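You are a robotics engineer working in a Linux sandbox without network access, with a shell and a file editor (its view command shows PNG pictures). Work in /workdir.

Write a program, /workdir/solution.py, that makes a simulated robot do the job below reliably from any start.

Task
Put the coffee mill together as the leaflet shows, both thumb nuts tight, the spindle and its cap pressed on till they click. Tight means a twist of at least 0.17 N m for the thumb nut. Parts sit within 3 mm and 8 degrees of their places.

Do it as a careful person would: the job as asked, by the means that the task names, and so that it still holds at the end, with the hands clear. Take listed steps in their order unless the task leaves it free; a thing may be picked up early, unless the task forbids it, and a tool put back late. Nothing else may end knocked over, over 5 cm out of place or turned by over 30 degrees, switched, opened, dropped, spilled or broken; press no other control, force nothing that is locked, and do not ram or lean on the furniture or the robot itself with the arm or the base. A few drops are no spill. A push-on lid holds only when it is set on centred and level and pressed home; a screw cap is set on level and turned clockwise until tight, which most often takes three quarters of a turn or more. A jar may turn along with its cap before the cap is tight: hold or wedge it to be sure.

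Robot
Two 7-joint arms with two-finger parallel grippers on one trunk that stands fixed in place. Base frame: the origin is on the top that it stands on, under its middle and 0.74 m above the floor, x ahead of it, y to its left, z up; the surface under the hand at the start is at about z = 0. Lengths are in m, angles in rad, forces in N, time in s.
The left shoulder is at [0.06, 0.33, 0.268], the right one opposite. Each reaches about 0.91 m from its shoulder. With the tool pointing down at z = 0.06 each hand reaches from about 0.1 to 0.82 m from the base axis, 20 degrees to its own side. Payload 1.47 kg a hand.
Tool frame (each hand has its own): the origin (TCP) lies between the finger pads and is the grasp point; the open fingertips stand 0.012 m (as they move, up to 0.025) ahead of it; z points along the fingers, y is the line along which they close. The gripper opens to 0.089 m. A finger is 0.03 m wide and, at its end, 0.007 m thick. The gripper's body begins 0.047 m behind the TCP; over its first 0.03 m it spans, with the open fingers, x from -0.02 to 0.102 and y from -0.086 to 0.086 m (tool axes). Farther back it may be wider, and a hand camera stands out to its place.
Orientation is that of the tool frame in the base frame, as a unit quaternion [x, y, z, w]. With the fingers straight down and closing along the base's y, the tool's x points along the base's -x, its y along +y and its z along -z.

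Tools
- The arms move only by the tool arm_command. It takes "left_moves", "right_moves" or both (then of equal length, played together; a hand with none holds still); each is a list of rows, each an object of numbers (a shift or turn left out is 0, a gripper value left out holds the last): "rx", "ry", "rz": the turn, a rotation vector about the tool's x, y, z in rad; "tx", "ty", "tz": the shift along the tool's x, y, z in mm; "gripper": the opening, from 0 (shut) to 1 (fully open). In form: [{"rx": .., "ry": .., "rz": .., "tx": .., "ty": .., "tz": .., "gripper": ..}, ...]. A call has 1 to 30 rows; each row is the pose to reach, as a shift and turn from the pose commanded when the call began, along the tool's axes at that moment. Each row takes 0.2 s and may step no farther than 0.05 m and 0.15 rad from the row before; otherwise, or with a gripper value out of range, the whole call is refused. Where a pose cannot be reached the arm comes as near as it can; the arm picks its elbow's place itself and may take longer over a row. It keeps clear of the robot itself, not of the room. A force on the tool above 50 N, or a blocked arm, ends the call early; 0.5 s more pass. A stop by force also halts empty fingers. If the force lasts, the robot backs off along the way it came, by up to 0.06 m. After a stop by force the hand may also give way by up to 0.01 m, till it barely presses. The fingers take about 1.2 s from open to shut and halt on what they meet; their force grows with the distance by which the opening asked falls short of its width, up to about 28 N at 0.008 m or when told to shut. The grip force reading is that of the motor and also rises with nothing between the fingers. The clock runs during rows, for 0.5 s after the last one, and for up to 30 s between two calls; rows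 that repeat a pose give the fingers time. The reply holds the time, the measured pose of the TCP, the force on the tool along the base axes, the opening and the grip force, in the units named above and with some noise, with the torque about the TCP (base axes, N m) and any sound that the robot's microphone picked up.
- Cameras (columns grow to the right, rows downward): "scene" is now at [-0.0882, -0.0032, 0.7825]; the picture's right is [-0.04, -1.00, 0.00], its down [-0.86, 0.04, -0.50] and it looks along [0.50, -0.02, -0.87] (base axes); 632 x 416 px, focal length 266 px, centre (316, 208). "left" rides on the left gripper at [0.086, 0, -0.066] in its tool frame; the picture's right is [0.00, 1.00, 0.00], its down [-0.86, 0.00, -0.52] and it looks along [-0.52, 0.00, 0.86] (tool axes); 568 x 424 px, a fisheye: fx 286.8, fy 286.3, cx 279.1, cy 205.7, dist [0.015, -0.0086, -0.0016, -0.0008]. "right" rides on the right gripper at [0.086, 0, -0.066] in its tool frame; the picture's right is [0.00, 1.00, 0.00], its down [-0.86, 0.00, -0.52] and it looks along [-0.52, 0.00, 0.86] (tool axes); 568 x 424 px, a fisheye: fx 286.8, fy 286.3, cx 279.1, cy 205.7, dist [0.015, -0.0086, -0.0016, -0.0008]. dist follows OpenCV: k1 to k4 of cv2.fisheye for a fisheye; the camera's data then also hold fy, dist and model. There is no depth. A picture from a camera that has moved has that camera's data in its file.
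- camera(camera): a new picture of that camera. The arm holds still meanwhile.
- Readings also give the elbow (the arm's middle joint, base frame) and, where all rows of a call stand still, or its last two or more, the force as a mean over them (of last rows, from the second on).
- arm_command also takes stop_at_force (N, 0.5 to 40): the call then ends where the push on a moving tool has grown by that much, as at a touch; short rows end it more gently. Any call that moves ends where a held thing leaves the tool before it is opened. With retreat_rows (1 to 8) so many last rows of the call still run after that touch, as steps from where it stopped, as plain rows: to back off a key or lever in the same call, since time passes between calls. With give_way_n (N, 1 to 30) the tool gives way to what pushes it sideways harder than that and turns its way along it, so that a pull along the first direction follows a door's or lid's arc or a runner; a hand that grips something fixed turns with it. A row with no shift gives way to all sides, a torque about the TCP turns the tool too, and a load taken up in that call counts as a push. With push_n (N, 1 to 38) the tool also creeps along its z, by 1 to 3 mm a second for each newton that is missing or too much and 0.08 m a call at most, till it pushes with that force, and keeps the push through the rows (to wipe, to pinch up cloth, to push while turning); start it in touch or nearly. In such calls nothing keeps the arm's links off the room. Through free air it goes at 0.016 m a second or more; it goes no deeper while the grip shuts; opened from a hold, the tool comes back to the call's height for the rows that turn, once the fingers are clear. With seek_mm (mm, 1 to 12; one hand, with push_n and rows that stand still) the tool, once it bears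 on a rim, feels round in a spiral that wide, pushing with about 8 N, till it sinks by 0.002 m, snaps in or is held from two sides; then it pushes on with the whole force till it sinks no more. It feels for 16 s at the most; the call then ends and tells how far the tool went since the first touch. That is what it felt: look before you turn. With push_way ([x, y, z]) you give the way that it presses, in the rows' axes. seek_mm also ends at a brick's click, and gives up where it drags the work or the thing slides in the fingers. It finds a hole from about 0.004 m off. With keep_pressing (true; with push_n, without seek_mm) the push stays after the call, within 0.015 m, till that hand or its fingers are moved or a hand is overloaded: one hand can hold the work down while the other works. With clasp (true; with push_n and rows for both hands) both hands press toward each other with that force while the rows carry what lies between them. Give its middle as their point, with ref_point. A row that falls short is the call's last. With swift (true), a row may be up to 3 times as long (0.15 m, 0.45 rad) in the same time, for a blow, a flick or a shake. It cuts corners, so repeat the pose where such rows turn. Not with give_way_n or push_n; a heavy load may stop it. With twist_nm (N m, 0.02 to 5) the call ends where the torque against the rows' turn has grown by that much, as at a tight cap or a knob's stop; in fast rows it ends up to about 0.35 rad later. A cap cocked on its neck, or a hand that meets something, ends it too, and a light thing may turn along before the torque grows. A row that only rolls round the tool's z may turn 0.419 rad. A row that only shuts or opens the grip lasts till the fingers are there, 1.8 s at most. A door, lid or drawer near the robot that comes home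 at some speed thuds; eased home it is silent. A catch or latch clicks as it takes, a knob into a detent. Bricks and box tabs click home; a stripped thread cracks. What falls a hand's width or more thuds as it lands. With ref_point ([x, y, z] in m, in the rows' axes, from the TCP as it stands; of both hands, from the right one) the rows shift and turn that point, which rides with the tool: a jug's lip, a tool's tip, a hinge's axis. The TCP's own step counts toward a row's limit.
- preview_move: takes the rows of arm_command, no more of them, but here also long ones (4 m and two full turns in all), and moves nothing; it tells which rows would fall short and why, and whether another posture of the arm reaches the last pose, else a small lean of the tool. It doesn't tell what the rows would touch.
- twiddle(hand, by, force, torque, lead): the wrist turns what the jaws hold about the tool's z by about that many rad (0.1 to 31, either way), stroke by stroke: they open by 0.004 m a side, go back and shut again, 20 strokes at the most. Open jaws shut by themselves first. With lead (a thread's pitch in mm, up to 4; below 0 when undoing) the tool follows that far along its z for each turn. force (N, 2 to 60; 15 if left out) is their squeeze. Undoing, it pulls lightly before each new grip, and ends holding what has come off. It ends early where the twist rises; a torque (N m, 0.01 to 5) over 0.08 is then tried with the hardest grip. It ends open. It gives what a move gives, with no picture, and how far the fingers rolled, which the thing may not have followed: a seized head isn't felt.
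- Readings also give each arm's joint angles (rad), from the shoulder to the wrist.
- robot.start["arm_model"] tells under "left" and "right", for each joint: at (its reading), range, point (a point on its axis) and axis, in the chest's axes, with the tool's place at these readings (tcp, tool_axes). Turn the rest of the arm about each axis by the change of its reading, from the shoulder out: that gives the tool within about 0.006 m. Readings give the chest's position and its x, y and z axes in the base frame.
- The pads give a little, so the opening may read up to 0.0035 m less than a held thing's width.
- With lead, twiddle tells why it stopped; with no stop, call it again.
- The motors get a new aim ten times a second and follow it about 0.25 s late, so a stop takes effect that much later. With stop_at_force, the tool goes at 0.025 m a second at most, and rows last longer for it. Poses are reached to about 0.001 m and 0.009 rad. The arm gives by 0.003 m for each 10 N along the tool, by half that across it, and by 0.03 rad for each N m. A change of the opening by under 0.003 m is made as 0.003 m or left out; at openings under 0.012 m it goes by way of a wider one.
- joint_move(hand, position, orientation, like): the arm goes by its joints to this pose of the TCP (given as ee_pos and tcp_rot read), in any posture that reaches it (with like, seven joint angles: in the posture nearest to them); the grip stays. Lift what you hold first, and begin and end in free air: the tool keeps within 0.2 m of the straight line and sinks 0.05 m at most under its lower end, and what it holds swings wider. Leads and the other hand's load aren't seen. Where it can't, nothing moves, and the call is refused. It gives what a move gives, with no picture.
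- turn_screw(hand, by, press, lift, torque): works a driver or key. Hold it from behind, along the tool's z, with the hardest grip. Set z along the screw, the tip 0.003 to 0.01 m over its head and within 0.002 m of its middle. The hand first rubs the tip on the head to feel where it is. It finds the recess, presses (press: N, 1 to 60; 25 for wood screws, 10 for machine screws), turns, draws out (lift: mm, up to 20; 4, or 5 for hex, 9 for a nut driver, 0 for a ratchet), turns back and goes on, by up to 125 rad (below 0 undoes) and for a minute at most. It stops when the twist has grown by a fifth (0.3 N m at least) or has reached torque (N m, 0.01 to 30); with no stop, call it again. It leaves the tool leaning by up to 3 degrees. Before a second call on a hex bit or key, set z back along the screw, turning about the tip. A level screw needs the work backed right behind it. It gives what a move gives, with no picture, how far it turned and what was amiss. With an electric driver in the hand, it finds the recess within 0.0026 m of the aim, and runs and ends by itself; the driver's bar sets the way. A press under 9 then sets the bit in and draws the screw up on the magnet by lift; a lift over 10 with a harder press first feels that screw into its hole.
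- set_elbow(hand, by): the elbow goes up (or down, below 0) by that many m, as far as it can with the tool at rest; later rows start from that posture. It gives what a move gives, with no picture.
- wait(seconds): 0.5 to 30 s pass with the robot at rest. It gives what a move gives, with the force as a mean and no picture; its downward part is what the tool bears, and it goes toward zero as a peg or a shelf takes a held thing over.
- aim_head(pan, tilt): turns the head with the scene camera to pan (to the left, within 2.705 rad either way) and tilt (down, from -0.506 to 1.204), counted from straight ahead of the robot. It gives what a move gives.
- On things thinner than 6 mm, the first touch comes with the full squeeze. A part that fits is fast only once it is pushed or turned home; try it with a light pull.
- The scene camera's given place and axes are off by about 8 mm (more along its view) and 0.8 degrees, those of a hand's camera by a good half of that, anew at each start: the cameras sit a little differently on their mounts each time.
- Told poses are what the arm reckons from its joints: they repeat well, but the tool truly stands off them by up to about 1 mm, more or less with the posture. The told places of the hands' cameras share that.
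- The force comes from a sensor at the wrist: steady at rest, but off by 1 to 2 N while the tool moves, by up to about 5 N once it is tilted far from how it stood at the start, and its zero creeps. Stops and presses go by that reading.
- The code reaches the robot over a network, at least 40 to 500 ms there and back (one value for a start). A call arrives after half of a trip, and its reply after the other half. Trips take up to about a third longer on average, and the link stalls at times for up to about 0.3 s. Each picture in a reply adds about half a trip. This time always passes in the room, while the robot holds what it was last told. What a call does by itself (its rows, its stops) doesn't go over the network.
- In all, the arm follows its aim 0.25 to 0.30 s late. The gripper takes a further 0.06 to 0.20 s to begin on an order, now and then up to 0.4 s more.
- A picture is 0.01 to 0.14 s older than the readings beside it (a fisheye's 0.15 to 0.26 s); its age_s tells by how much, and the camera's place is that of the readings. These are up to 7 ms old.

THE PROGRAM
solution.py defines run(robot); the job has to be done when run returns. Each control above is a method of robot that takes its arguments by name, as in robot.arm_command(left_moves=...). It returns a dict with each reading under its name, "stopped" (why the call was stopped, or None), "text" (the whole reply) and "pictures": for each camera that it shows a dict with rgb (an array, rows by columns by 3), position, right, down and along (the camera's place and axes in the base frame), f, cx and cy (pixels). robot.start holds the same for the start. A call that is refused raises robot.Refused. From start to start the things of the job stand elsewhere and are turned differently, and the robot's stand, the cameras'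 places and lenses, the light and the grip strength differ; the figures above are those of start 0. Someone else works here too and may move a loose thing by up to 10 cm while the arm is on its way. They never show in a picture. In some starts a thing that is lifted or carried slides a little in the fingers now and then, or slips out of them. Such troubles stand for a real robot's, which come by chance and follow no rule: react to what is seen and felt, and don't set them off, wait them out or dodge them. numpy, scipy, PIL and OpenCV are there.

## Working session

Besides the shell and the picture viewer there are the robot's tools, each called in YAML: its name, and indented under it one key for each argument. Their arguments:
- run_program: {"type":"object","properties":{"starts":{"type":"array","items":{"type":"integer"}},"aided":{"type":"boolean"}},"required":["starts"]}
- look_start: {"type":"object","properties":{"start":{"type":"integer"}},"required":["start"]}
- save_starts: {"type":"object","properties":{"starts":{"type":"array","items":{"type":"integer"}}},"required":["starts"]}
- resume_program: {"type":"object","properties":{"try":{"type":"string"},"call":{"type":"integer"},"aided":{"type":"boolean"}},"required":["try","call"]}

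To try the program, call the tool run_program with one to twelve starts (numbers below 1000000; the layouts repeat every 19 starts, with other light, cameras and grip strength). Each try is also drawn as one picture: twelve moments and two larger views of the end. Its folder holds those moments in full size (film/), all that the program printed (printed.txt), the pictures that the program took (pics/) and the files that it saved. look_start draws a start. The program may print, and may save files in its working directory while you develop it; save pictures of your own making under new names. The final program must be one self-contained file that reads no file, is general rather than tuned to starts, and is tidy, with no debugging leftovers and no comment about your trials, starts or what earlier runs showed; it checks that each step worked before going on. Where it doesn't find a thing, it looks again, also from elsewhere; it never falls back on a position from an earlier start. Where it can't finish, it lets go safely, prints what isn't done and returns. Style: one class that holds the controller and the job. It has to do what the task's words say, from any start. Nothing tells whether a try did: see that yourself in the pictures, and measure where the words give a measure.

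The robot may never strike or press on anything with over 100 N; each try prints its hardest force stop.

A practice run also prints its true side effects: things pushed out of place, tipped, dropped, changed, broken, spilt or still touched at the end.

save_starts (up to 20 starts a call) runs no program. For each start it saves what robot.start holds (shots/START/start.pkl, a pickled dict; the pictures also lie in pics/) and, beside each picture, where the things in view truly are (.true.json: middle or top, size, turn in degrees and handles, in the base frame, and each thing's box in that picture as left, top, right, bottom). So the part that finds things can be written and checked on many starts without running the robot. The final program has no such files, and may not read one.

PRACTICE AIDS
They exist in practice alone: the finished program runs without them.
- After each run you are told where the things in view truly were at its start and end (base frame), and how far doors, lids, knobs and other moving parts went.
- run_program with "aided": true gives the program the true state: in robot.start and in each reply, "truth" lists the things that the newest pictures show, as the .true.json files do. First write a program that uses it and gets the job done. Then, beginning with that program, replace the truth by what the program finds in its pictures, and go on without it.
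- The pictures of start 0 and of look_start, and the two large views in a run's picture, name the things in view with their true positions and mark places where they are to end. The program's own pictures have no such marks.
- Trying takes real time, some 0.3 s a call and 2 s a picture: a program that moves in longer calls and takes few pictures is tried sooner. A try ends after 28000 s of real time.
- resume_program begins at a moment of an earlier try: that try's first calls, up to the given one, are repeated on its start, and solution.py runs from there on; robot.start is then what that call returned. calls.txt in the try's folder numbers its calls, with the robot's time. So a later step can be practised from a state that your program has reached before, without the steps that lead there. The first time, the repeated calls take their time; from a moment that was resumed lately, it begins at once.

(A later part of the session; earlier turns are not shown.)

run_program:
  starts: [43,53,101,102,103,104,105,106]
  aided: true

```text
start 43: the program ran to its end; ended at 1925 s after 821 calls; force stops 1, the hardest at 50 N; side effects: none; picture: runs/031_start43/film.png
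truly, at the start (base frame, m): coffee mill case middle [0.343, -0.089, 0.072], turned -174.0 degrees; grounds box middle [0.245, 0.085, 0.026], turned -87.0 degrees; cone burr middle [0.43, 0.104, 0.02], turned 19.0 degrees; ring burr middle [0.526, 0.328, 0.012], turned 107.0 degrees; burr spring middle [0.379, 0.126, 0.019], turned -54.0 degrees; thrust washer middle [0.293, 0.142, 0.018], turned -90.0 degrees; copper hopper middle [0.288, 0.278, 0.031], turned 109.0 degrees; bridge bar middle [0.46, -0.3, 0.02], turned -90.0 degrees; grind collar middle [0.663, -0.422, 0.009], turned -175.0 degrees; crank arm middle [0.41, -0.235, 0.021], turned 97.0 degrees; crank grip middle [0.183, -0.395, 0.018], turned -80.0 degrees; mill spindle middle [0.443, 0.056, 0.063], turned -90.0 degrees; thumb nut middle [0.197, -0.208, 0.007], turned -129.0 degrees; thumb nut middle [0.588, -0.371, 0.007], turned 70.0 degrees; spindle cap middle [0.336, -0.348, 0.016], turned -132.0 degrees; coffee mill leaflet middle [0.61, -0.093, 0.133], turned -89.0 degrees
truly, at the end (base frame, m): coffee mill case middle [0.343, -0.089, 0.072], turned -174.0 degrees; grounds box middle [0.341, -0.068, 0.031], turned -174.0 degrees; cone burr middle [0.343, -0.089, 0.084], turned 64.0 degrees; ring burr middle [0.343, -0.089, 0.072], turned -158.0 degrees; burr spring middle [0.343, -0.088, 0.107], turned -94.0 degrees; thrust washer middle [0.343, -0.089, 0.119], turned -168.0 degrees; copper hopper middle [0.343, -0.089, 0.097], turned 84.0 degrees; bridge bar middle [0.342, -0.088, 0.126], turned 5.0 degrees; grind collar middle [0.343, -0.088, 0.138], turned -125.0 degrees; crank arm middle [0.306, -0.092, 0.158], turned -175.0 degrees; crank grip middle [0.266, -0.095, 0.164],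 turned -62.0 degrees; mill spindle middle [0.343, -0.089, 0.115], turned -15.0 degrees; thumb nut middle [0.387, -0.084, 0.136], turned 96.0 degrees; thumb nut middle [0.299, -0.093, 0.136], turned 149.0 degrees; spindle cap middle [0.342, -0.089, 0.169], turned 77.0 degrees
ended todo [] cpu 267 troubles 7 pokes 53 pops 0 thuds 0

start 53: the program ran to its end; ended at 1483 s after 588 calls; force stops 0; side effects: none; picture: runs/031_start53/film.png
truly, at the start (base frame, m): coffee mill case middle [0.178, 0.004, 0.072], turned -159.0 degrees; grounds box middle [0.507, 0.287, 0.019], turned 27.0 degrees; cone burr middle [0.304, 0.051, 0.012], turned 65.0 degrees; ring burr middle [0.191, 0.453, 0.012], turned 70.0 degrees; burr spring middle [0.273, 0.221, 0.019], turned -24.0 degrees; thrust washer middle [0.21, 0.25, 0.018], turned -90.0 degrees; copper hopper middle [0.154, 0.14, 0.03], turned 100.0 degrees; bridge bar middle [0.36, -0.2, 0.02], turned -90.0 degrees; grind collar middle [0.366, -0.111, 0.014], turned -94.0 degrees; crank arm middle [0.149, -0.139, 0.018], turned 41.0 degrees; crank grip middle [0.357, -0.066, 0.018], turned 160.0 degrees; mill spindle middle [0.36, 0.165, 0.063], turned -90.0 degrees; thumb nut middle [0.425, -0.316, 0.007], turned 116.0 degrees; thumb nut middle [0.24, -0.417, 0.007], turned 149.0 degrees; spindle cap middle [0.245, -0.217, 0.016], turned -90.0 degrees; coffee mill leaflet middle [0.512, -0.021, 0.133], turned -93.0 degrees
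truly, at the end (base frame, m): coffee mill case middle [0.178, 0.004, 0.072], turned -159.0 degrees; grounds box middle [0.17, 0.022, 0.031], turned -159.0 degrees; cone burr middle [0.178, 0.003, 0.084], turned 115.0 degrees; ring burr middle [0.178, 0.004, 0.072], turned -105.0 degrees; burr spring middle [0.178, 0.004, 0.107], turned -79.0 degrees; thrust washer middle [0.178, 0.003, 0.119], turned -38.0 degrees; copper hopper middle [0.178, 0.004, 0.097], turned 61.0 degrees; bridge bar middle [0.179, 0.004, 0.126], turned -159.0 degrees; grind collar middle [0.178, 0.004, 0.139], turned -165.0 degrees; crank arm middle [0.144, -0.01, 0.159], turned -158.0 degrees; crank grip middle [0.108, -0.025, 0.167], turned -133.0 degrees; mill spindle middle [0.178, 0.004, 0.115], turned 112.0 degrees; thumb nut middle [0.219, 0.02, 0.136], turned 123.0 degrees; thumb nut middle [0.137, -0.012, 0.136], turned -124.0 degrees; spindle cap middle [0.178, 0.004, 0.169], turned -54.0 degrees
ended todo [] cpu 212 troubles 1 pokes 37 pops 0 thuds 0

start 101: the program ran to its end; ended at 2888 s after 1343 calls; force stops 0; side effects: none; picture: runs/031_start101/film.png
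truly, at the start (base frame, m): coffee mill case middle [0.283, 0.023, 0.072], turned -83.0 degrees; grounds box middle [0.228, 0.184, 0.023], turned -104.0 degrees; cone burr middle [0.212, 0.262, 0.012], turned 163.0 degrees; ring burr middle [0.437, 0.477, 0.012], turned 177.0 degrees; burr spring middle [0.363, 0.292, 0.019], turned -169.0 degrees; thrust washer middle [0.31, 0.3, 0.018], turned -90.0 degrees; copper hopper middle [0.189, 0.456, 0.025], turned 170.0 degrees; bridge bar middle [0.46, -0.15, 0.02], turned -90.0 degrees; grind collar middle [0.189, -0.1, 0.009], turned 91.0 degrees; crank arm middle [0.242, -0.213, 0.013], turned 112.0 degrees; crank grip middle [0.33, -0.085, 0.026], turned 20.0 degrees; mill spindle middle [0.46, 0.215, 0.063], turned -90.0 degrees; thumb nut middle [0.481, -0.327, 0.011], turned -154.0 degrees; thumb nut middle [0.406, 0.108, 0.007], turned -5.0 degrees; spindle cap middle [0.376, -0.157, 0.016], turned 103.0 degrees; blue burr board middle [0.38, 0.295, 0.017], turned -90.0 degrees
truly, at the end (base frame, m): coffee mill case middle [0.283, 0.023, 0.072], turned -83.0 degrees; grounds box middle [0.263, 0.02, 0.031], turned -84.0 degrees; cone burr middle [0.283, 0.022, 0.084], turned -160.0 degrees; ring burr middle [0.284, 0.022, 0.072], turned 163.0 degrees; copper hopper middle [0.283, 0.022, 0.097], turned 87.0 degrees; bridge bar middle [0.282, 0.023, 0.126], turned -83.0 degrees; grind collar middle [0.189, -0.1, 0.009], turned 91.0 degrees; crank arm middle [0.242, -0.213, 0.013], turned 112.0 degrees; crank grip middle [0.33, -0.085, 0.026], turned 20.0 degrees; mill spindle middle [0.283, 0.023, 0.115], turned 110.0 degrees; thumb nut middle [0.422, -0.617, 0.007], turned -72.0 degrees; thumb nut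 middle [0.278, 0.066, 0.137], turned -98.0 degrees; spindle cap middle [0.376, -0.157, 0.016], turned 103.0 degrees
ended todo ['second nut'] cpu 266 troubles 17 pokes 8 pops 0 thuds 2

start 102: the program ran to its end; ended at 2052 s after 878 calls; force stops 0; side effects: none; picture: runs/031_start102/film.png
truly, at the start (base frame, m): coffee mill case middle [0.322, 0.065, 0.072], turned -68.0 degrees; grounds box middle [0.247, 0.417, 0.026], turned 76.0 degrees; cone burr middle [0.437, 0.398, 0.02], turned 22.0 degrees; ring burr middle [0.546, 0.309, 0.012], turned -80.0 degrees; burr spring middle [0.353, 0.323, 0.019], turned 0.0 degrees; thrust washer middle [0.289, 0.343, 0.018], turned -96.0 degrees; copper hopper middle [0.367, 0.443, 0.033], turned 75.0 degrees; bridge bar middle [0.46, -0.15, 0.02], turned -90.0 degrees; grind collar middle [0.322, -0.25, 0.017], turned -168.0 degrees; crank arm middle [0.508, -0.319, 0.017], turned -63.0 degrees; crank grip middle [0.196, -0.072, 0.018], turned 60.0 degrees; mill spindle middle [0.429, 0.243, 0.063], turned -96.0 degrees; thumb nut middle [0.469, -0.062, 0.01], turned 142.0 degrees; thumb nut middle [0.334, -0.395, 0.007], turned 142.0 degrees; spindle cap middle [0.35, -0.205, 0.016], turned -170.0 degrees; blue burr board middle [0.358, 0.331, 0.017], turned -96.0 degrees
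truly, at the end (base frame, m): coffee mill case middle [0.322, 0.065, 0.072], turned -68.0 degrees; grounds box middle [0.303, 0.058, 0.031], turned -68.0 degrees; burr spring middle [0.322, 0.065, 0.107], turned 173.0 degrees; thrust washer middle [0.322, 0.065, 0.119], turned 85.0 degrees; copper hopper middle [0.323, 0.064, 0.097], turned 59.0 degrees; bridge bar middle [0.322, 0.065, 0.126], turned -68.0 degrees; grind collar middle [0.322, 0.065, 0.139], turned -2.0 degrees; crank arm middle [0.335, 0.03, 0.159], turned -69.0 degrees; crank grip middle [0.349, -0.006, 0.167], turned 96.0 degrees; mill spindle middle [0.322, 0.065, 0.115], turned 59.0 degrees; thumb nut middle [0.338, 0.024, 0.136], turned 133.0 degrees; thumb nut middle [0.305, 0.106, 0.136], turned -17.0 degrees; spindle cap middle [0.322, 0.065, 0.169], turned -163.0 degrees
ended todo [] cpu 210 troubles 11 pokes 62 pops 0 thuds 4

start 103: the program ran to its end; ended at 3596 s after 1483 calls; force stops 0; side effects: none; picture: runs/031_start103/film.png
truly, at the start (base frame, m): coffee mill case middle [0.185, 0.068, 0.072], turned 115.0 degrees; grounds box middle [0.029, 0.186, 0.019], turned -147.0 degrees; cone burr middle [0.463, 0.384, 0.012], turned -121.0 degrees; ring burr middle [0.274, 0.396, 0.02], turned 134.0 degrees; burr spring middle [0.317, 0.291, 0.019], turned 59.0 degrees; thrust washer middle [0.21, 0.3, 0.018], turned -90.0 degrees; copper hopper middle [0.176, 0.416, 0.03], turned 105.0 degrees; bridge bar middle [0.36, -0.15, 0.02], turned -90.0 degrees; grind collar middle [0.265, -0.062, 0.014], turned -41.0 degrees; crank arm middle [0.139, -0.163, 0.013], turned 82.0 degrees; crank grip middle [0.238, -0.392, 0.018], turned 127.0 degrees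; mill spindle middle [0.36, 0.215, 0.063], turned -90.0 degrees; thumb nut middle [0.254, -0.301, 0.015], turned -139.0 degrees; thumb nut middle [0.206, -0.151, 0.015], turned 32.0 degrees; spindle cap middle [0.247, -0.197, 0.016], turned -113.0 degrees; coffee mill leaflet middle [0.516, 0.032, 0.133], turned -89.0 degrees
truly, at the end (base frame, m): coffee mill case middle [0.185, 0.068, 0.072], turned 115.0 degrees; grounds box middle [0.204, 0.076, 0.031], turned 115.0 degrees; cone burr middle [0.185, 0.068, 0.084], turned 157.0 degrees; ring burr middle [0.185, 0.067, 0.072], turned 148.0 degrees; copper hopper middle [0.185, 0.068, 0.097], turned 13.0 degrees; bridge bar middle [0.184, 0.068, 0.126], turned -66.0 degrees; grind collar middle [0.185, 0.068, 0.138], turned -35.0 degrees; crank arm middle [0.169, 0.101, 0.158], turned 116.0 degrees; crank grip middle [0.151, 0.137, 0.164], turned 20.0 degrees; mill spindle middle [0.185, 0.068, 0.115], turned -54.0 degrees; thumb nut middle [0.167, 0.108, 0.136], turned 48.0 degrees; thumb nut middle [0.203, 0.028, 0.136], turned -52.0 degrees; spindle cap middle [0.185, 0.068, 0.169], turned -123.0 degrees
ended todo [] cpu 443 troubles 14 pokes 37 pops 0 thuds 2

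start 104: the program ran to its end; ended at 1675 s after 752 calls; force stops 0; side effects: none; picture: runs/031_start104/film.png
truly, at the start (base frame, m): coffee mill case middle [0.254, 0.116, 0.072], turned -108.0 degrees; grounds box middle [0.436, 0.394, 0.023], turned 76.0 degrees; cone burr middle [0.177, 0.478, 0.017], turned 179.0 degrees; ring burr middle [0.349, 0.53, 0.012], turned 7.0 degrees; burr spring middle [0.262, 0.321, 0.019], turned -157.0 degrees; thrust washer middle [0.21, 0.35, 0.018], turned -90.0 degrees; copper hopper middle [0.065, 0.217, 0.025], turned 127.0 degrees; bridge bar middle [0.36, -0.1, 0.02], turned -90.0 degrees; grind collar middle [0.244, -0.068, 0.017], turned -16.0 degrees; crank arm middle [0.116, -0.031, 0.013], turned 58.0 degrees; crank grip middle [0.196, -0.002, 0.018], turned -138.0 degrees; mill spindle middle [0.36, 0.265, 0.063], turned -90.0 degrees; thumb nut middle [0.261, -0.267, 0.015], turned 174.0 degrees; thumb nut middle [0.502, -0.241, 0.007], turned 68.0 degrees; spindle cap middle [0.231, -0.175, 0.016], turned -71.0 degrees; coffee mill leaflet middle [0.511, 0.082, 0.133], turned -92.0 degrees
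truly, at the end (base frame, m): coffee mill case middle [0.254, 0.116, 0.072], turned -108.0 degrees; grounds box middle [0.235, 0.122, 0.031], turned -108.0 degrees; ring burr middle [0.255, 0.115, 0.072], turned 5.0 degrees; copper hopper middle [0.254, 0.115, 0.097], turned 124.0 degrees; bridge bar middle [0.254, 0.117, 0.126], turned -108.0 degrees; grind collar middle [0.255, 0.116, 0.139], turned -91.0 degrees; crank arm middle [0.242, 0.082, 0.159], turned -110.0 degrees; crank grip middle [0.229, 0.045, 0.167], turned 23.0 degrees; thumb nut middle [0.241, 0.075, 0.136], turned -13.0 degrees; thumb nut middle [0.268, 0.158, 0.136], turned 24.0 degrees; spindle cap middle [0.254, 0.117, 0.169], turned 46.0 degrees
ended todo [] cpu 281 troubles 5 pokes 24 pops 0 thuds 3

start 105: the program ran to its end; ended at 2076 s after 859 calls; force stops 0; side effects: none; picture: runs/031_start105/film.png
truly, at the start (base frame, m): coffee mill case middle [0.342, 0.095, 0.072], turned 0.0 degrees; grounds box middle [0.227, 0.263, 0.024], turned 26.0 degrees; cone burr middle [0.394, 0.191, 0.012], turned 177.0 degrees; ring burr middle [0.568, 0.431, 0.012], turned -66.0 degrees; burr spring middle [0.376, 0.381, 0.019], turned 135.0 degrees; thrust washer middle [0.294, 0.36, 0.018], turned -90.0 degrees; copper hopper middle [0.364, 0.462, 0.033], turned 70.0 degrees; bridge bar middle [0.448, -0.114, 0.02], turned -91.0 degrees; grind collar middle [0.419, -0.292, 0.014], turned 1.0 degrees; crank arm middle [0.246, -0.062, 0.019], turned -139.0 degrees; crank grip middle [0.559, -0.188, 0.018], turned -12.0 degrees; mill spindle middle [0.444, 0.274, 0.063], turned -90.0 degrees; thumb nut middle [0.474, 0.034, 0.007], turned 161.0 degrees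; thumb nut middle [0.605, -0.198, 0.007], turned 5.0 degrees; spindle cap middle [0.347, -0.193, 0.016], turned -81.0 degrees; coffee mill leaflet middle [0.61, 0.074, 0.133], turned -89.0 degrees
truly, at the end (base frame, m): coffee mill case middle [0.341, 0.096, 0.072], turned -1.0 degrees; grounds box middle [0.341, 0.077, 0.031], turned -1.0 degrees; copper hopper middle [0.341, 0.095, 0.097], turned -172.0 degrees; bridge bar middle [0.342, 0.096, 0.126], turned -1.0 degrees; grind collar middle [0.341, 0.096, 0.138], turned 95.0 degrees; crank arm middle [0.378, 0.094, 0.159], turned -2.0 degrees; crank grip middle [0.417, 0.093, 0.167], turned -22.0 degrees; thumb nut middle [0.385, 0.095, 0.136], turned -52.0 degrees; thumb nut middle [0.297, 0.096, 0.136], turned 74.0 degrees; spindle cap middle [0.341, 0.096, 0.169], turned -7.0 degrees
ended todo [] cpu 415 troubles 5 pokes 30 pops 0 thuds 3

start 106: the program ran to its end; ended at 1451 s after 636 calls; force stops 0; side effects: none; picture: runs/031_start106/film.png
truly, at the start (base frame, m): coffee mill case middle [0.261, -0.125, 0.072], turned 92.0 degrees; grounds box middle [0.295, 0.024, 0.027], turned -138.0 degrees; cone burr middle [0.068, 0.097, 0.012], turned -74.0 degrees; ring burr middle [0.502, 0.215, 0.012], turned -113.0 degrees; burr spring middle [0.335, 0.15, 0.019], turned -90.0 degrees; thrust washer middle [0.26, 0.15, 0.018], turned -90.0 degrees; copper hopper middle [0.231, 0.272, 0.03], turned 123.0 degrees; bridge bar middle [0.41, -0.3, 0.02], turned -90.0 degrees; grind collar middle [0.507, -0.384, 0.009], turned 100.0 degrees; crank arm middle [0.423, -0.159, 0.013], turned -88.0 degrees; crank grip middle [0.37, -0.158, 0.018], turned 38.0 degrees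; mill spindle middle [0.41, 0.065, 0.063], turned -90.0 degrees; thumb nut middle [0.163, -0.213, 0.007], turned -88.0 degrees; thumb nut middle [0.38, -0.419, 0.015], turned -117.0 degrees; spindle cap middle [0.325, -0.384, 0.016], turned -105.0 degrees; blue burr board middle [0.33, 0.145, 0.017], turned -90.0 degrees
truly, at the end (base frame, m): coffee mill case middle [0.261, -0.125, 0.072], turned 92.0 degrees; grounds box middle [0.281, -0.124, 0.031], turned 91.0 degrees; cone burr middle [0.261, -0.125, 0.084], turned -107.0 degrees; ring burr middle [0.262, -0.125, 0.072], turned -98.0 degrees; copper hopper middle [0.263, -0.125, 0.097], turned -145.0 degrees; bridge bar middle [0.262, -0.125, 0.126], turned 91.0 degrees; grind collar middle [0.262, -0.125, 0.139], turned 101.0 degrees; crank arm middle [0.261, -0.088, 0.159], turned 91.0 degrees; crank grip middle [0.261, -0.049, 0.167], turned -113.0 degrees; thumb nut middle [0.262, -0.169, 0.136], turned -174.0 degrees; thumb nut middle [0.26, -0.081, 0.136], turned 131.0 degrees; spindle cap middle [0.261, -0.125, 0.169], turned -98.0 degrees
ended todo [] cpu 229 troubles 3 pokes 24 pops 0 thuds 2
```

```bash
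cd /workdir; for s in 43 103; do echo == $s; grep -E 'checkpoint|Trouble' runs/031_start$s/log.txt | cut -c1-150; done; awk '/checkpoint crank/{f=1} f' runs/031_start43/log.txt | grep -v -E 'joint_move|camera' | cut -c1-250
```

```text
== 43
--- checkpoint drawer after call 72 t 137.7
--- checkpoint spindle after call 109 t 241.2
Trouble at 278 s, with the spindle: the spindle would not go on.
Trouble at 329 s, with the spindle: the spindle would not go on.
Trouble at 346 s, with the spindle: the spindle would not go on.
Trouble at 466 s, with the spindle: the fingers did not close on the spindle.
Trouble at 748 s, with the spindle: the spindle slipped out of the fingers.
--- checkpoint cone after call 383 t 799.4
--- checkpoint ring after call 405 t 842.5
--- checkpoint spring after call 428 t 897.4
--- checkpoint washer after call 449 t 932.9
--- checkpoint hopper after call 472 t 970.8
--- checkpoint bridge after call 505 t 1041.4
--- checkpoint first nut after call 527 t 1080.4
--- checkpoint second nut after call 564 t 1267.4
--- checkpoint collar after call 639 t 1600.7
--- checkpoint crank after call 676 t 1665.5
--- checkpoint cap after call 699 t 1702.7
Trouble at 1746 s, with the cap: the cap would not go on.
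Trouble at 1780 s, with the cap: the cap would not go on.
--- checkpoint grip after call 789 t 1873.0
== 103
--- checkpoint drawer after call 70 t 146.9
Trouble at 200 s, with the drawer: no way for the arm.
--- checkpoint spindle after call 126 t 297.2
Trouble at 321 s, with the spindle: TEST DROP of the spindle.
Trouble at 366 s, with the spindle: the spindle is no longer where it was.
Trouble at 587 s, with the spindle: the spindle was not found.
Trouble at 671 s, with the spindle: the spindle would not go on.
--- checkpoint cone after call 297 t 688.6
--- checkpoint ring after call 323 t 741.0
--- checkpoint spring after call 345 t 800.9
Trouble at 826 s, with the spring: TEST DROP of the spring.
Trouble at 1151 s, with the spring: the spring was not found.
Trouble at 1546 s, with the spring: the spring was not found.
Trouble at 1942 s, with the spring: the spring was not found.
Trouble at 2098 s, with the spring: the spring was not found.
--- checkpoint washer after call 1038 t 2337.1
--- checkpoint hopper after call 1072 t 2401.4
Trouble at 2472 s, with the hopper: TEST DROP of the hopper.
Trouble at 2532 s, with the hopper: no way for the arm.
--- checkpoint bridge after call 1170 t 2647.5
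--- checkpoint first nut after call 1191 t 2689.8
--- checkpoint second nut after call 1227 t 2902.8
--- checkpoint collar after call 1289 t 3219.2
--- checkpoint crank after call 1330 t 3293.8
--- checkpoint cap after call 1356 t 3343.9
Trouble at 3400 s, with the cap: the cap would not go on.
Trouble at 3434 s, with the cap: the cap would not go on.
--- checkpoint grip after call 1453 t 3550.4
--- checkpoint crank after call 676 t 1665.5
  plan crank | crank crank right 0 7.375 1.1
677 t=1669.0 arm_command right {'rows': 1, 'last': {'gripper': 0.38}} p [337.4, -89.5, 206.3] F [-0.8, -0.3, 0.6] M [0.07, -0.07, 0.0] o 34.0 g 0.0 stops so far: 1, the hardest at 50 N
678 t=1670.0 arm_command right {'rows': 1, 'last': {'tx': -2.14, 'ty': 0.09, 'tz': -13.53}} p [336.9, -90.1, 219.7] F [-0.8, -0.2, 1.0] M [0.05, -0.05, 0.0] o 34.0 g 0.0 stops so far: 1, the hardest at 50 N
680 t=1677.2 arm_command right {'rows': 4, 'last': {'tx': 0.11, 'ty': 0.28, 'tz': 129.41}} p [413.8, -272.2, 90.0] F [-1.1, -0.5, 0.7] M [0.1, -0.12, 0.0] o 34.0 g 0.0 stops so far: 1, the hardest at 50 N
  located crank [ 0.84  0.53 -0.  ] 0.91 0.92
683 t=1679.8 arm_command right {'rows': 1, 'last': {'tx': -1.04, 'ty': 0.07, 'tz': 24.41}} p [414.3, -270.8, 66.1] F [-1.0, -0.6, 0.5] M [0.12, -0.12, 0.0] o 34.0 g 0.0 stops so far: 1, the hardest at 50 N
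684 t=1682.1 arm_command right {'stop_at_force': 6, 'rows': 7, 'last': {'tx': 0.42, 'ty': 0.54, 'tz': 30.21}} p [413.4, -271.7, 36.0] F [-1.0, -0.5, 0.7] M [0.1, -0.1, 0.0] o 34.0 g 0.0 stops so far: 1, the hardest at 50 N
685 t=1683.7 arm_command right {'rows': 1, 'last': {'gripper': 0.0}} p [413.4, -271.6, 36.1] F [-0.8, -0.4, 0.8] M [0.11, -0.08, 0.0] o 19.2 g 23.6 stops so far: 1, the hardest at 50 N
  grasp off [ 0.3   0.41 -0.21] opening 19.2 19.8
    TRUE hold crank [-0.16 -1.25 -0.76] tilt 0 0.4 
688 t=1686.8 arm_command right {'rows': 4, 'last': {'tx': 0.38, 'ty': 0.1, 'tz': -55.0}} p [413.3, -272.1, 90.9] F [-1.1, -0.3, -0.1] M [0.06, -0.13, -0.01] o 19.2 g 23.9 stops so far: 1, the hardest at 50 N
689 t=1688.7 arm_command right {'rows': 4, 'last': {'tx': 0.88, 'ty': 0.6, 'tz': -129.1}} p [412.4, -273.0, 219.9] F [-1.3, -0.9, 0.2] M [0.12, -0.15, -0.01] o 19.2 g 24.3 stops so far: 1, the hardest at 50 N
691 t=1691.7 arm_command right {'rows': 1, 'last': {'tx': -0.33, 'ty': 0.38, 'tz': 3.7, 'rx': -0.01}} p [341.8, -90.2, 216.3] F [-0.9, -0.2, -0.1] M [0.05, -0.1, 0.0] o 19.2 g 24.2 stops so far: 1, the hardest at 50 N
    TRUE hold crank [-0.42 -1.31  0.08] tilt 0 0.3 
  case [ 0.53  0.74 -0.3 ] 0.38
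  in hand [ 0.96 -0.27  0.14  0.2  -1.02] [ 1.21 -0.26 -0.06  0.4  -1.04] 0.01 0.01
694 t=1694.9 arm_command right {'stop_at_force': 5, 'rows': 3, 'last': {'tx': 0.24, 'ty': 0.09, 'tz': 12.04}} p [342.3, -90.0, 204.2] F [-0.7, -0.3, 0.1] M [0.07, -0.08, -0.01] o 19.2 g 24.0 stops so far: 1, the hardest at 50 N
695 t=1698.8 arm_command right {'stop_at_force': 3.0, 'rows': 17, 'last': {'tx': 0.03, 'ty': -0.11, 'tz': 33.1}} p [343.1, -89.9, 175.7] F [-1.0, -0.3, 0.7] M [0.08, -0.11, 0.0] o 19.2 g 23.9 stops so far: 1, the hardest at 50 N stopped in row 16 (ri
  poke [0. 0.] [-0.78 -0.05] 0.3 [1.02 0.2  0.7 ] False
696 t=1700.1 arm_command right {'rows': 1, 'last': {'gripper': 0.33}} p [343.1, -89.9, 175.7] F [-0.8, -0.5, 0.8] M [0.1, -0.07, 0.0] o 29.7 g 0.1 stops so far: 1, the hardest at 50 N
697 t=1701.5 arm_command right {'rows': 3, 'last': {'tx': 0.1, 'ty': -0.25, 'tz': -41.93}} p [342.0, -89.8, 217.0] F [-1.2, -0.6, 0.5] M [0.11, -0.12, -0.01] o 29.7 g 0.0 stops so far: 1, the hardest at 50 N
  seated [-0.63 -0.31  0.95  5.16 -1.33] 0.36 250
--- checkpoint cap after call 699 t 1702.7
  plan cap | cap cap right 0 8.53125 1.4
700 t=1706.6 arm_command right {'rows': 1, 'last': {'gripper': 0.35}} p [342.1, -89.8, 217.2] F [-0.9, -0.3, 0.4] M [0.08, -0.09, -0.01] o 29.7 g 0.0 stops so far: 1, the hardest at 50 N
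702 t=1711.9 arm_command right {'rows': 3, 'last': {'tx': 0.15, 'ty': -0.04, 'tz': 87.7}} p [335.5, -348.9, 92.4] F [-0.8, -0.5, 0.5] M [0.09, -0.08, 0.0] o 29.7 g 0.1 stops so far: 1, the hardest at 50 N
  located cap [ 0.17 -0.17 -0.  ] 0.93 0.91
705 t=1714.5 arm_command right {'rows': 1, 'last': {'tx': -0.13, 'ty': 0.24, 'tz': 25.2}} p [335.1, -348.7, 66.9] F [-0.7, -0.5, 0.6] M [0.12, -0.06, 0.0] o 29.7 g 0.0 stops so far: 1, the hardest at 50 N
706 t=1716.7 arm_command right {'stop_at_force': 6, 'rows': 7, 'last': {'tx': -0.25, 'ty': 0.32, 'tz': 29.8, 'rz': 0.01}} p [335.8, -348.8, 37.3] F [-0.8, -0.2, 0.4] M [0.07, -0.09, 0.0] o 29.7 g 0.0 stops so far: 1, the hardest at 50 N
707 t=1718.2 arm_command right {'rows': 1, 'last': {'gripper': 0.0}} p [335.6, -348.8, 37.1] F [-0.9, -0.5, 0.4] M [0.1, -0.09, 0.0] o 16.7 g 24.1 stops so far: 1, the hardest at 50 N
  grasp off [ 0.09  0.23 -0.  ] opening 16.7 17.1
    TRUE hold cap [0.63 0.58 0.4 ] tilt 0 0.3 
710 t=1721.4 arm_command right {'rows': 4, 'last': {'tx': 0.31, 'ty': 0.04, 'tz': -55.0}} p [335.7, -348.8, 92.5] F [-1.1, -0.6, 0.1] M [0.12, -0.12, -0.01] o 16.7 g 23.4 stops so far: 1, the hardest at 50 N
711 t=1723.4 arm_command right {'rows': 3, 'last': {'tx': 0.21, 'ty': 0.28, 'tz': -87.5}} p [334.6, -348.3, 179.4] F [-1.3, -0.3, 0.1] M [0.08, -0.14, 0.0] o 16.7 g 24.4 stops so far: 1, the hardest at 50 N
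    TRUE hold cap [ 0.96  0.72 -0.1 ] tilt 0 0.2 
  case [-0.21 -0.72  0.01] 0.45
  in hand [-0.07 -0.05 -0.13  0.15 -0.  ] [-1.69 -0.1  -1.25  2.7   0.  ] 0.06 0.03
715 t=1728.8 arm_command right {'stop_at_force': 5, 'rows': 3, 'last': {'tx': 0.02, 'ty': 0.62, 'tz': 11.97}} p [341.5, -89.7, 205.2] F [-0.9, -0.3, 0.2] M [0.07, -0.09, -0.01] o 16.7 g 23.5 stops so far: 1, the hardest at 50 N
716 t=1730.9 arm_command right {'stop_at_force': 3.0, 'rows': 13, 'last': {'tx': -0.23, 'ty': 0.44, 'tz': 19.1}} p [342.8, -89.1, 198.0] F [0.0, -0.9, 0.6] M [0.07, -0.13, -0.01] o 16.7 g 24.0 stops so far: 1, the hardest at 50 N stopped in row 7 (ri
  poke [0. 0.] [0.95 0.33] 8.6 [ 0.15 -0.89  0.6 ] False
717 t=1732.2 arm_command right {'stop_at_force': 5, 'rows': 2, 'last': {'tx': 1.37, 'ty': -0.36, 'tz': -3.99, 'rx': -0.01}} p [340.5, -89.1, 202.2] F [-0.8, -0.6, 0.5] M [0.11, -0.08, -0.01] o 16.7 g 23.5 stops so far: 1, the hardest at 50 N
718 t=1733.9 arm_command right {'stop_at_force': 3.0, 'rows': 13, 'last': {'tx': -0.89, 'tz': 16.9, 'rz': -0.01}} p [341.7, -88.9, 199.2] F [-1.1, -0.4, 1.0] M [0.08, -0.09, -0.01] o 16.7 g 24.2 stops so far: 1, the hardest at 50 N stopped in row 5 (
  poke [-0.4  0. ] [-0.17  0.34] 9.8 [-1.02 -0.58  1.  ] False
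719 t=1735.1 arm_command right {'stop_at_force': 5, 'rows': 2, 'last': {'tx': -1.57, 'ty': -0.54, 'tz': -4.0}} p [343.5, -90.2, 203.3] F [-1.2, -0.7, 0.1] M [0.12, -0.13, -0.01] o 16.7 g 24.3 stops so far: 1, the hardest at 50 N
720 t=1738.6 arm_command right {'stop_at_force': 3.0, 'rows': 13, 'last': {'tx': 0.34, 'ty': 0.54, 'tz': 16.9, 'rx': -0.01}} p [343.2, -89.4, 189.2] F [-0.8, -0.9, 1.2] M [0.11, -0.1, 0.0] o 16.7 g 23.9 stops so far: 1, the hardest at 50 N stopped in
  poke [ 1.4 -0.2] [1.4  0.11] -0.2 [-0.63 -1.02  1.2 ] False
721 t=1741.3 arm_command right {'stop_at_force': 12, 'rows': 12, 'last': {'tx': 0.02, 'ty': -0.02, 'tz': 8.8}} p [343.4, -89.4, 188.7] F [-1.1, -0.7, 0.6] M [0.08, -0.12, 0.0] o 16.7 g 23.5 stops so far: 1, the hardest at 50 N stopped in row 10 (righ
  pressed 12 False [-1.1 -0.7  0.6]
722 t=1744.9 arm_command right {'stop_at_force': 18, 'rows': 14, 'last': {'tx': 0.02, 'ty': -0.02, 'tz': 11.2}} p [344.1, -89.3, 184.3] F [-2.9, -4.6, 12.3] M [0.03, -0.05, 0.0] o 16.7 g 23.5 stops so far: 1, the hardest at 50 N
  pressed 18 False [-2.9 -4.6 12.3]
723 t=1746.5 arm_command right {'rows': 4, 'last': {'tx': -0.19, 'ty': 0.08, 'tz': -33.33}} p [342.8, -89.5, 210.8] F [-1.3, -0.6, 0.2] M [0.12, -0.15, -0.01] o 16.7 g 23.7 stops so far: 1, the hardest at 50 N
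Trouble at 1746 s, with the cap: the cap would not go on.
724 t=1748.1 arm_command right {'stop_at_force': 15, 'rows': 1, 'last': {'tx': -0.04, 'ty': 0.04, 'tz': -19.2}} p [342.9, -89.9, 230.2] F [-0.8, -0.4, 0.2] M [0.1, -0.08, -0.01] o 16.7 g 24.1 stops so far: 1, the hardest at 50 N
    TRUE hold cap [ 0.98  0.82 -5.13] tilt 1 0.2 SLID
  case [0.23 0.41 0.15] 0.44
  in hand [-1.02 -0.    0.12 -0.08 -0.  ] [-1.3  -0.08  3.13  1.53 -0.  ] 0.47 -0.41
    TRUE hold cap [ 2.36 -0.74 -1.27] tilt 1 0.2 SLID
  case [ 0.17  1.52 -0.14] 0.38
  in hand [-0.07 -0.2  -0.01  0.25 -0.  ] [-0.62 -0.18 -0.62  0.36  0.  ] 0.01 0
731 t=1759.8 arm_command right {'stop_at_force': 5, 'rows': 3, 'last': {'tx': 0.05, 'ty': 1.66, 'tz': 11.77, 'ry': 0.01}} p [342.5, -91.5, 203.0] F [-1.3, -0.4, 0.3] M [0.08, -0.15, -0.01] o 16.7 g 23.8 stops so far: 1, the hardest at 50 N
732 t=1762.0 arm_command right {'stop_at_force': 3.0, 'rows': 14, 'last': {'tx': -0.89, 'ty': -0.29, 'tz': 20.38, 'rx': -0.01, 'rz': 0.01}} p [342.7, -90.9, 194.4] F [-1.2, -0.4, 1.1] M [0.04, -0.12, -0.01] o 16.7 g 23.7 stops so far: 1, the hardest 
  poke [0. 0.] [-0.3 -0.2] 8.1 [1.11 0.6  1.1 ] False
733 t=1763.5 arm_command right {'stop_at_force': 5, 'rows': 2, 'last': {'tx': -1.36, 'ty': 0.21, 'tz': -4.05}} p [341.1, -91.3, 198.3] F [-1.4, -0.5, 0.3] M [0.09, -0.15, -0.01] o 16.7 g 23.9 stops so far: 1, the hardest at 50 N
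734 t=1765.4 arm_command right {'stop_at_force': 3.0, 'rows': 12, 'last': {'tx': -0.41, 'ty': -0.53, 'tz': 15.59, 'ry': 0.01}} p [340.8, -89.5, 193.2] F [-1.5, 0.1, 0.8] M [0.05, -0.09, -0.01] o 16.7 g 23.9 stops so far: 1, the hardest at 50 N stoppe
  poke [1.2 0. ] [ 1.81 -1.25] 6.9 [1.5  0.16 0.8 ] False
735 t=1766.7 arm_command right {'stop_at_force': 5, 'rows': 2, 'last': {'tx': -0.65, 'ty': 0.86, 'tz': -4.02}} p [339.7, -90.8, 197.6] F [-1.1, -0.6, 0.0] M [0.11, -0.12, -0.01] o 16.7 g 24.0 stops so far: 1, the hardest at 50 N
736 t=1768.9 arm_command right {'stop_at_force': 3.0, 'rows': 11, 'last': {'tx': -0.4, 'ty': -0.52, 'tz': 14.3, 'rx': -0.01}} p [340.3, -89.6, 190.7] F [-0.2, 1.4, -0.5] M [0.11, -0.13, 0.0] o 16.7 g 23.6 stops so far: 1, the hardest at 50 N stopped 
  poke [ 2.6 -0.4] [ 2.29 -1.07] 4.4 [ 0.44 -1.35 -0.5 ] False
737 t=1770.3 arm_command right {'stop_at_force': 6.6000000000000005, 'rows': 3, 'last': {'tx': -0.11, 'tz': 3.36}} p [340.1, -89.7, 189.0] F [-0.4, 2.2, 1.6] M [0.16, -0.17, 0.0] o 16.7 g 24.0 stops so far: 1, the hardest at 50 N
738 t=1772.3 arm_command right {'stop_at_force': 3.0, 'rows': 5, 'last': {'tx': -0.23, 'ty': 0.01, 'tz': 6.5}} p [340.5, -89.7, 184.4] F [-1.1, 0.8, 0.7] M [0.07, -0.14, 0.0] o 16.7 g 23.9 stops so far: 1, the hardest at 50 N stopped in row 5 (right 
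  poke [ 2.47 -0.94] [ 2.07 -1.  ] -1.9 [ 1.22 -0.6   0.7 ] False
739 t=1775.3 arm_command right {'stop_at_force': 12, 'rows': 12, 'last': {'tx': -0.25, 'ty': 0.02, 'tz': 8.8}} p [340.4, -89.6, 184.1] F [-0.8, 0.6, 1.3] M [0.08, -0.13, 0.0] o 16.7 g 23.8 stops so far: 1, the hardest at 50 N stopped in row 11 (right
  pressed 12 False [-0.8  0.6  1.3]
740 t=1778.7 arm_command right {'stop_at_force': 18, 'rows': 14, 'last': {'tx': -0.31, 'tz': 11.2}} p [340.4, -89.7, 184.1] F [0.3, 1.9, 1.4] M [0.1, -0.12, 0.0] o 16.7 g 24.1 stops so far: 1, the hardest at 50 N stopped in row 13 (right hand): the f
  pressed 18 False [0.3 1.9 1.4]
741 t=1780.3 arm_command right {'rows': 4, 'last': {'tx': 0.91, 'ty': -0.08, 'tz': -30.43}} p [339.5, -89.7, 214.4] F [-1.1, -0.1, 0.1] M [0.04, -0.12, -0.01] o 16.7 g 23.7 stops so far: 1, the hardest at 50 N
Trouble at 1780 s, with the cap: the cap would not go on.
742 t=1781.7 arm_command right {'stop_at_force': 15, 'rows': 1, 'last': {'tx': 0.44, 'ty': -0.01, 'tz': -15.59}} p [339.2, -90.3, 229.9] F [-0.8, -0.1, 0.1] M [0.04, -0.08, -0.01] o 16.7 g 24.2 stops so far: 1, the hardest at 50 N
744 t=1790.1 arm_command right {'stop_at_force': 2.5, 'rows': 22, 'last': {'tx': -2.11, 'ty': -0.23, 'tz': 54.96, 'ry': 0.01}} p [364.6, -384.2, 32.8] F [-0.9, -0.4, 0.6] M [0.08, -0.1, -0.01] o 16.7 g 23.8 stops so far: 1, the hardest at 50 N stoppe
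745 t=1791.3 arm_command right {'rows': 1, 'last': {'gripper': 0.33}} p [364.5, -384.2, 32.8] F [-1.2, -0.5, 0.2] M [0.1, -0.14, -0.01] o 29.2 g 0.0 stops so far: 1, the hardest at 50 N
746 t=1792.6 arm_command right {'rows': 3, 'last': {'tx': 1.63, 'ty': -0.28, 'tz': -49.97}} p [364.8, -384.2, 83.4] F [-0.9, -0.4, 0.0] M [0.08, -0.1, -0.01] o 29.2 g 0.1 stops so far: 1, the hardest at 50 N
  inspected [('cap', 0.42, 0), ('cap', 0.93, 0), ('cap', 0.94, 0)]
    TRUE cap [0.364, -0.385, 0.016] tilt 0 | believed [[362.4, -385.6, 16.4]]
  plan cap | cap cap right 0 8.53125 1.1
756 t=1809.4 arm_command right {'rows': 1, 'last': {'gripper': 0.35}} p [357.6, -375.9, 100.0] F [-0.9, 0.0, 0.1] M [0.02, -0.09, 0.0] o 32.1 g 0.1 stops so far: 1, the hardest at 50 N
  located cap [-0.53 -0.96 -0.  ] 0.95 0.94
760 t=1817.8 arm_command right {'rows': 1, 'last': {'tx': -1.38, 'ty': 0.2, 'tz': 25.4}} p [362.8, -383.9, 66.5] F [-1.1, -0.6, 0.2] M [0.11, -0.12, 0.0] o 32.1 g 0.0 stops so far: 1, the hardest at 50 N
761 t=1820.0 arm_command right {'stop_at_force': 6, 'rows': 7, 'last': {'tx': 0.54, 'ty': -0.5, 'tz': 29.4}} p [362.9, -385.1, 37.6] F [-1.0, -0.4, 0.3] M [0.09, -0.11, 0.0] o 32.1 g 0.0 stops so far: 1, the hardest at 50 N
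762 t=1821.5 arm_command right {'rows': 1, 'last': {'gripper': 0.0}} p [363.0, -385.2, 37.0] F [-1.0, -0.7, 0.3] M [0.11, -0.09, 0.0] o 16.7 g 23.5 stops so far: 1, the hardest at 50 N
  grasp off [ 0.45 -0.34  0.1 ] opening 16.7 17.1
    TRUE hold cap [-0.21 -0.81  0.4 ] tilt 0 0.1 
765 t=1824.7 arm_command right {'rows': 4, 'last': {'tx': -0.06, 'ty': 0.09, 'tz': -55.0}} p [363.2, -384.7, 92.6] F [-1.2, -0.5, -0.2] M [0.11, -0.13, -0.01] o 16.7 g 24.1 stops so far: 1, the hardest at 50 N
766 t=1826.5 arm_command right {'rows': 3, 'last': {'tz': -87.4}} p [362.3, -384.9, 179.3] F [-1.0, -0.3, 0.2] M [0.07, -0.1, -0.01] o 16.7 g 23.4 stops so far: 1, the hardest at 50 N
    TRUE hold cap [ 0.73 -1.32 -0.  ] tilt 0 0.3 
  case [-0.36 -0.9  -0.26] 0.35
  in hand [-0.04  0.15 -0.09  0.08 -0.  ] [-1.71 -0.03 -1.48  1.93 -0.  ] 0.03 0.06
770 t=1832.3 arm_command right {'stop_at_force': 5, 'rows': 3, 'last': {'tx': 0.64, 'ty': -0.98, 'tz': 12.08}} p [342.5, -90.2, 205.1] F [-1.1, -0.3, 0.1] M [0.07, -0.11, 0.0] o 16.7 g 24.1 stops so far: 1, the hardest at 50 N
771 t=1834.4 arm_command right {'stop_at_force': 3.0, 'rows': 13, 'last': {'tx': -0.18, 'ty': 0.15, 'tz': 19.1}} p [342.6, -90.1, 197.8] F [-1.5, -0.3, 0.7] M [0.08, -0.08, 0.0] o 16.7 g 24.0 stops so far: 1, the hardest at 50 N stopped in row 7 (rig
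  poke [0. 0.] [-0.21 -0.17] 8.5 [1.52 0.17 0.7 ] False
772 t=1835.6 arm_command right {'stop_at_force': 5, 'rows': 2, 'last': {'tx': -1.01, 'ty': 0.19, 'tz': -4.0, 'rx': 0.01}} p [341.9, -90.9, 202.5] F [-1.0, -0.1, -0.1] M [0.05, -0.11, -0.01] o 16.7 g 23.9 stops so far: 1, the hardest at 50 N
773 t=1839.0 arm_command right {'stop_at_force': 3.0, 'rows': 13, 'last': {'tx': -0.32, 'ty': -0.5, 'tz': 16.9, 'rz': -0.01}} p [341.7, -89.9, 189.3] F [-0.8, -0.7, 1.2] M [0.11, -0.13, -0.01] o 16.7 g 24.1 stops so far: 1, the hardest at 50 N stoppe
  poke [0.8 0. ] [ 0.67 -0.45] -0.0 [0.86 0.63 1.2 ] False
774 t=1842.2 arm_command right {'stop_at_force': 12, 'rows': 12, 'last': {'tx': 0.05, 'ty': 0.04, 'tz': 8.8}} p [342.9, -89.4, 186.4] F [-2.9, -1.8, 11.7] M [0.01, -0.07, 0.0] o 16.7 g 23.6 stops so far: 1, the hardest at 50 N
  pressed 12 False [-2.9 -1.8 11.7]
775 t=1845.8 arm_command right {'stop_at_force': 18, 'rows': 14, 'last': {'tx': 0.02, 'ty': 0.07, 'tz': 11.2}} p [343.2, -89.0, 183.5] F [-7.4, -7.1, 27.2] M [-0.18, 0.04, -0.01] o 16.5 g 23.9 stops so far: 1, the hardest at 50 N
  pressed 18 False [-7.4 -7.1 27.2]
776 t=1848.0 arm_command right {'rows': 1, 'last': {'gripper': 0.29}} p [342.9, -89.3, 183.7] F [-1.0, -0.2, 0.3] M [0.06, -0.1, -0.01] o 25.7 g 0.0 stops so far: 1, the hardest at 50 N
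777 t=1849.2 arm_command right {'rows': 2, 'last': {'tx': 0.07, 'ty': -0.19, 'tz': -32.66}} p [341.6, -90.2, 201.6] F [-1.3, -0.5, 0.3] M [0.08, -0.13, -0.02] o 25.7 g 0.1 stops so far: 1, the hardest at 50 N
  seated [ 0.16 -0.32  0.54 -0.15 -0.  ] 0.45 113
780 t=1853.3 arm_command right {'stop_at_force': 15, 'rows': 2, 'last': {'tx': -0.11, 'tz': -28.2}} p [341.5, -89.9, 229.9] F [-1.1, -0.4, 0.3] M [0.08, -0.11, -0.01] o 25.7 g 0.1 stops so far: 1, the hardest at 50 N
781 t=1854.7 arm_command right {'rows': 1, 'last': {'gripper': 0.0}} p [341.5, -89.8, 230.0] F [-1.1, -0.3, 0.4] M [0.06, -0.12, -0.01] o 0.0 g 19.4 stops so far: 1, the hardest at 50 N
  case [0.21 0.46 0.02] 0.42
785 t=1858.9 arm_command right {'rows': 3, 'last': {'tx': 0.08, 'ty': 1.02, 'tz': 24.55}} p [342.0, -91.3, 222.0] F [-0.9, -0.4, 0.5] M [0.09, -0.09, -0.01] o 0.0 g 20.1 stops so far: 1, the hardest at 50 N
786 t=1862.5 arm_command right {'stop_at_force': 3.0, 'rows': 14, 'last': {'tx': -0.32, 'ty': -0.58, 'tz': 24.8}} p [342.3, -90.6, 200.8] F [-0.8, -0.3, 1.5] M [0.06, -0.09, -0.01] o 0.0 g 18.2 stops so far: 1, the hardest at 50 N stopped in row 14 (
787 t=1866.6 arm_command right {'stop_at_force': 22, 'rows': 17, 'last': {'tx': -0.05, 'ty': 0.1, 'tz': 12.8}} p [342.8, -90.4, 200.7] F [-2.0, -1.2, 2.7] M [0.04, -0.1, 0.0] o 0.0 g 19.7 stops so far: 1, the hardest at 50 N stopped in row 17 (right 
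  pressed 22 False [-2.  -1.2  2.7]
788 t=1871.8 arm_command right {'stop_at_force': 32, 'rows': 22, 'last': {'tx': -0.07, 'ty': 0.1, 'tz': 16.8}} p [343.7, -90.4, 200.6] F [-2.1, -1.1, 2.7] M [0.02, -0.05, 0.0] o 0.0 g 19.2 stops so far: 1, the hardest at 50 N stopped in row 22 (right
  pressed 32 False [-2.1 -1.1  2.7]
  on top -0.8554962026363739
789 t=1873.0 arm_command right {'rows': 2, 'last': {'tx': 0.12, 'ty': -0.18, 'tz': -30.0}} p [343.1, -90.9, 230.4] F [-0.8, -0.4, 0.6] M [0.08, -0.07, 0.0] o 0.0 g 19.5 stops so far: 1, the hardest at 50 N
--- checkpoint grip after call 789 t 1873.0
  plan grip | grip grip right 35 26.5 2.5
790 t=1886.1 arm_command right {'rows': 1, 'last': {'gripper': 0.43}} p [343.1, -90.9, 230.0] F [-0.8, -0.3, 0.3] M [0.06, -0.07, -0.01] o 38.1 g 0.1 stops so far: 1, the hardest at 50 N
  located grip [-0.82  0.12 -0.  ] 0.82 0.72
794 t=1891.0 arm_command right {'rows': 1, 'last': {'tx': 13.57, 'ty': 0.41, 'tz': 20.79}} p [192.7, -402.1, 69.4] F [-0.7, -0.7, -0.4] M [0.18, -0.02, -0.06] o 38.1 g 0.2 stops so far: 1, the hardest at 50 N
795 t=1893.2 arm_command right {'stop_at_force': 6, 'rows': 7, 'last': {'tx': 17.47, 'ty': 0.19, 'tz': 24.29}} p [193.2, -402.6, 39.9] F [-0.7, -1.2, -0.4] M [0.24, -0.02, -0.11] o 38.1 g 0.1 stops so far: 1, the hardest at 50 N
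796 t=1894.9 arm_command right {'rows': 1, 'last': {'gripper': 0.0}} p [193.1, -402.5, 39.9] F [-0.6, -0.7, -0.3] M [0.19, 0.0, -0.07] o 24.8 g 24.0 stops so far: 1, the hardest at 50 N
  grasp off [-0.04  0.14 -0.49] opening 24.8 24.5
    TRUE hold grip [ 1.93 -0.68 -1.91] tilt 0 0.4 SLID
799 t=1898.0 arm_command right {'rows': 4, 'last': {'tx': -31.74, 'ty': 0.3, 'tz': -44.92}} p [193.1, -402.2, 95.0] F [-0.7, -1.1, -0.5] M [0.22, -0.02, -0.1] o 24.8 g 24.2 stops so far: 1, the hardest at 50 N
800 t=1900.0 arm_command right {'rows': 3, 'last': {'tx': -49.02, 'ty': 0.62, 'tz': -69.44}} p [191.9, -402.3, 179.4] F [-0.6, -0.7, -0.4] M [0.18, 0.0, -0.06] o 24.8 g 23.5 stops so far: 1, the hardest at 50 N
    TRUE hold grip [ 1.54 -0.76 -1.09] tilt 6 5.2 
  case [ 1.24  0.69 -0.01] 0.76
  in hand [-0.3   0.03  0.25 -0.36  0.  ] [-0.42  0.01  0.05 -1.48 -0.  ] 0.01 0.01
  crank [ 0.15  0.09 -0.06  0.09  0.4  -1.76] 0.31
804 t=1905.8 arm_command right {'stop_at_force': 5, 'rows': 3, 'last': {'tx': 7.33, 'ty': 0.34, 'tz': 7.36, 'rx': -0.01, 'ry': -0.04, 'rz': 0.01}} p [275.8, -99.4, 216.3] F [-0.9, -0.8, -0.3] M [0.17, -0.06, -0.07] o 24.8 g 23.8 stops so far: 1, the 
805 t=1911.6 arm_command right {'stop_at_force': 2.5, 'rows': 24, 'last': {'tx': 17.26, 'ty': -0.32, 'tz': 24.54}} p [277.9, -98.8, 186.7] F [-0.9, -0.8, 0.3] M [0.18, -0.06, -0.08] o 24.8 g 24.4 stops so far: 1, the hardest at 50 N stopped in row 24
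  poke [0. 0.] [-0.6  -0.28] -3.2 [0.7  0.96 0.35] False
806 t=1913.0 arm_command right {'rows': 1, 'last': {'gripper': 0.38}} p [277.9, -98.8, 186.7] F [-1.2, -1.0, -0.4] M [0.2, -0.08, -0.09] o 33.5 g 0.1 stops so far: 1, the hardest at 50 N
807 t=1914.4 arm_command right {'rows': 3, 'last': {'tx': -23.68, 'ty': -0.3, 'tz': -37.33}} p [277.5, -98.6, 231.2] F [-1.3, -0.8, -0.6] M [0.19, -0.06, -0.08] o 33.5 g 0.1 stops so far: 1, the hardest at 50 N
  seated [-0.06  0.58 -0.27 -0.08  0.  ] 0.14 184
  seated [-2.06  0.81 -2.65  0.37 -0.  ] 0.36 385
The coffee mill is put together.
```

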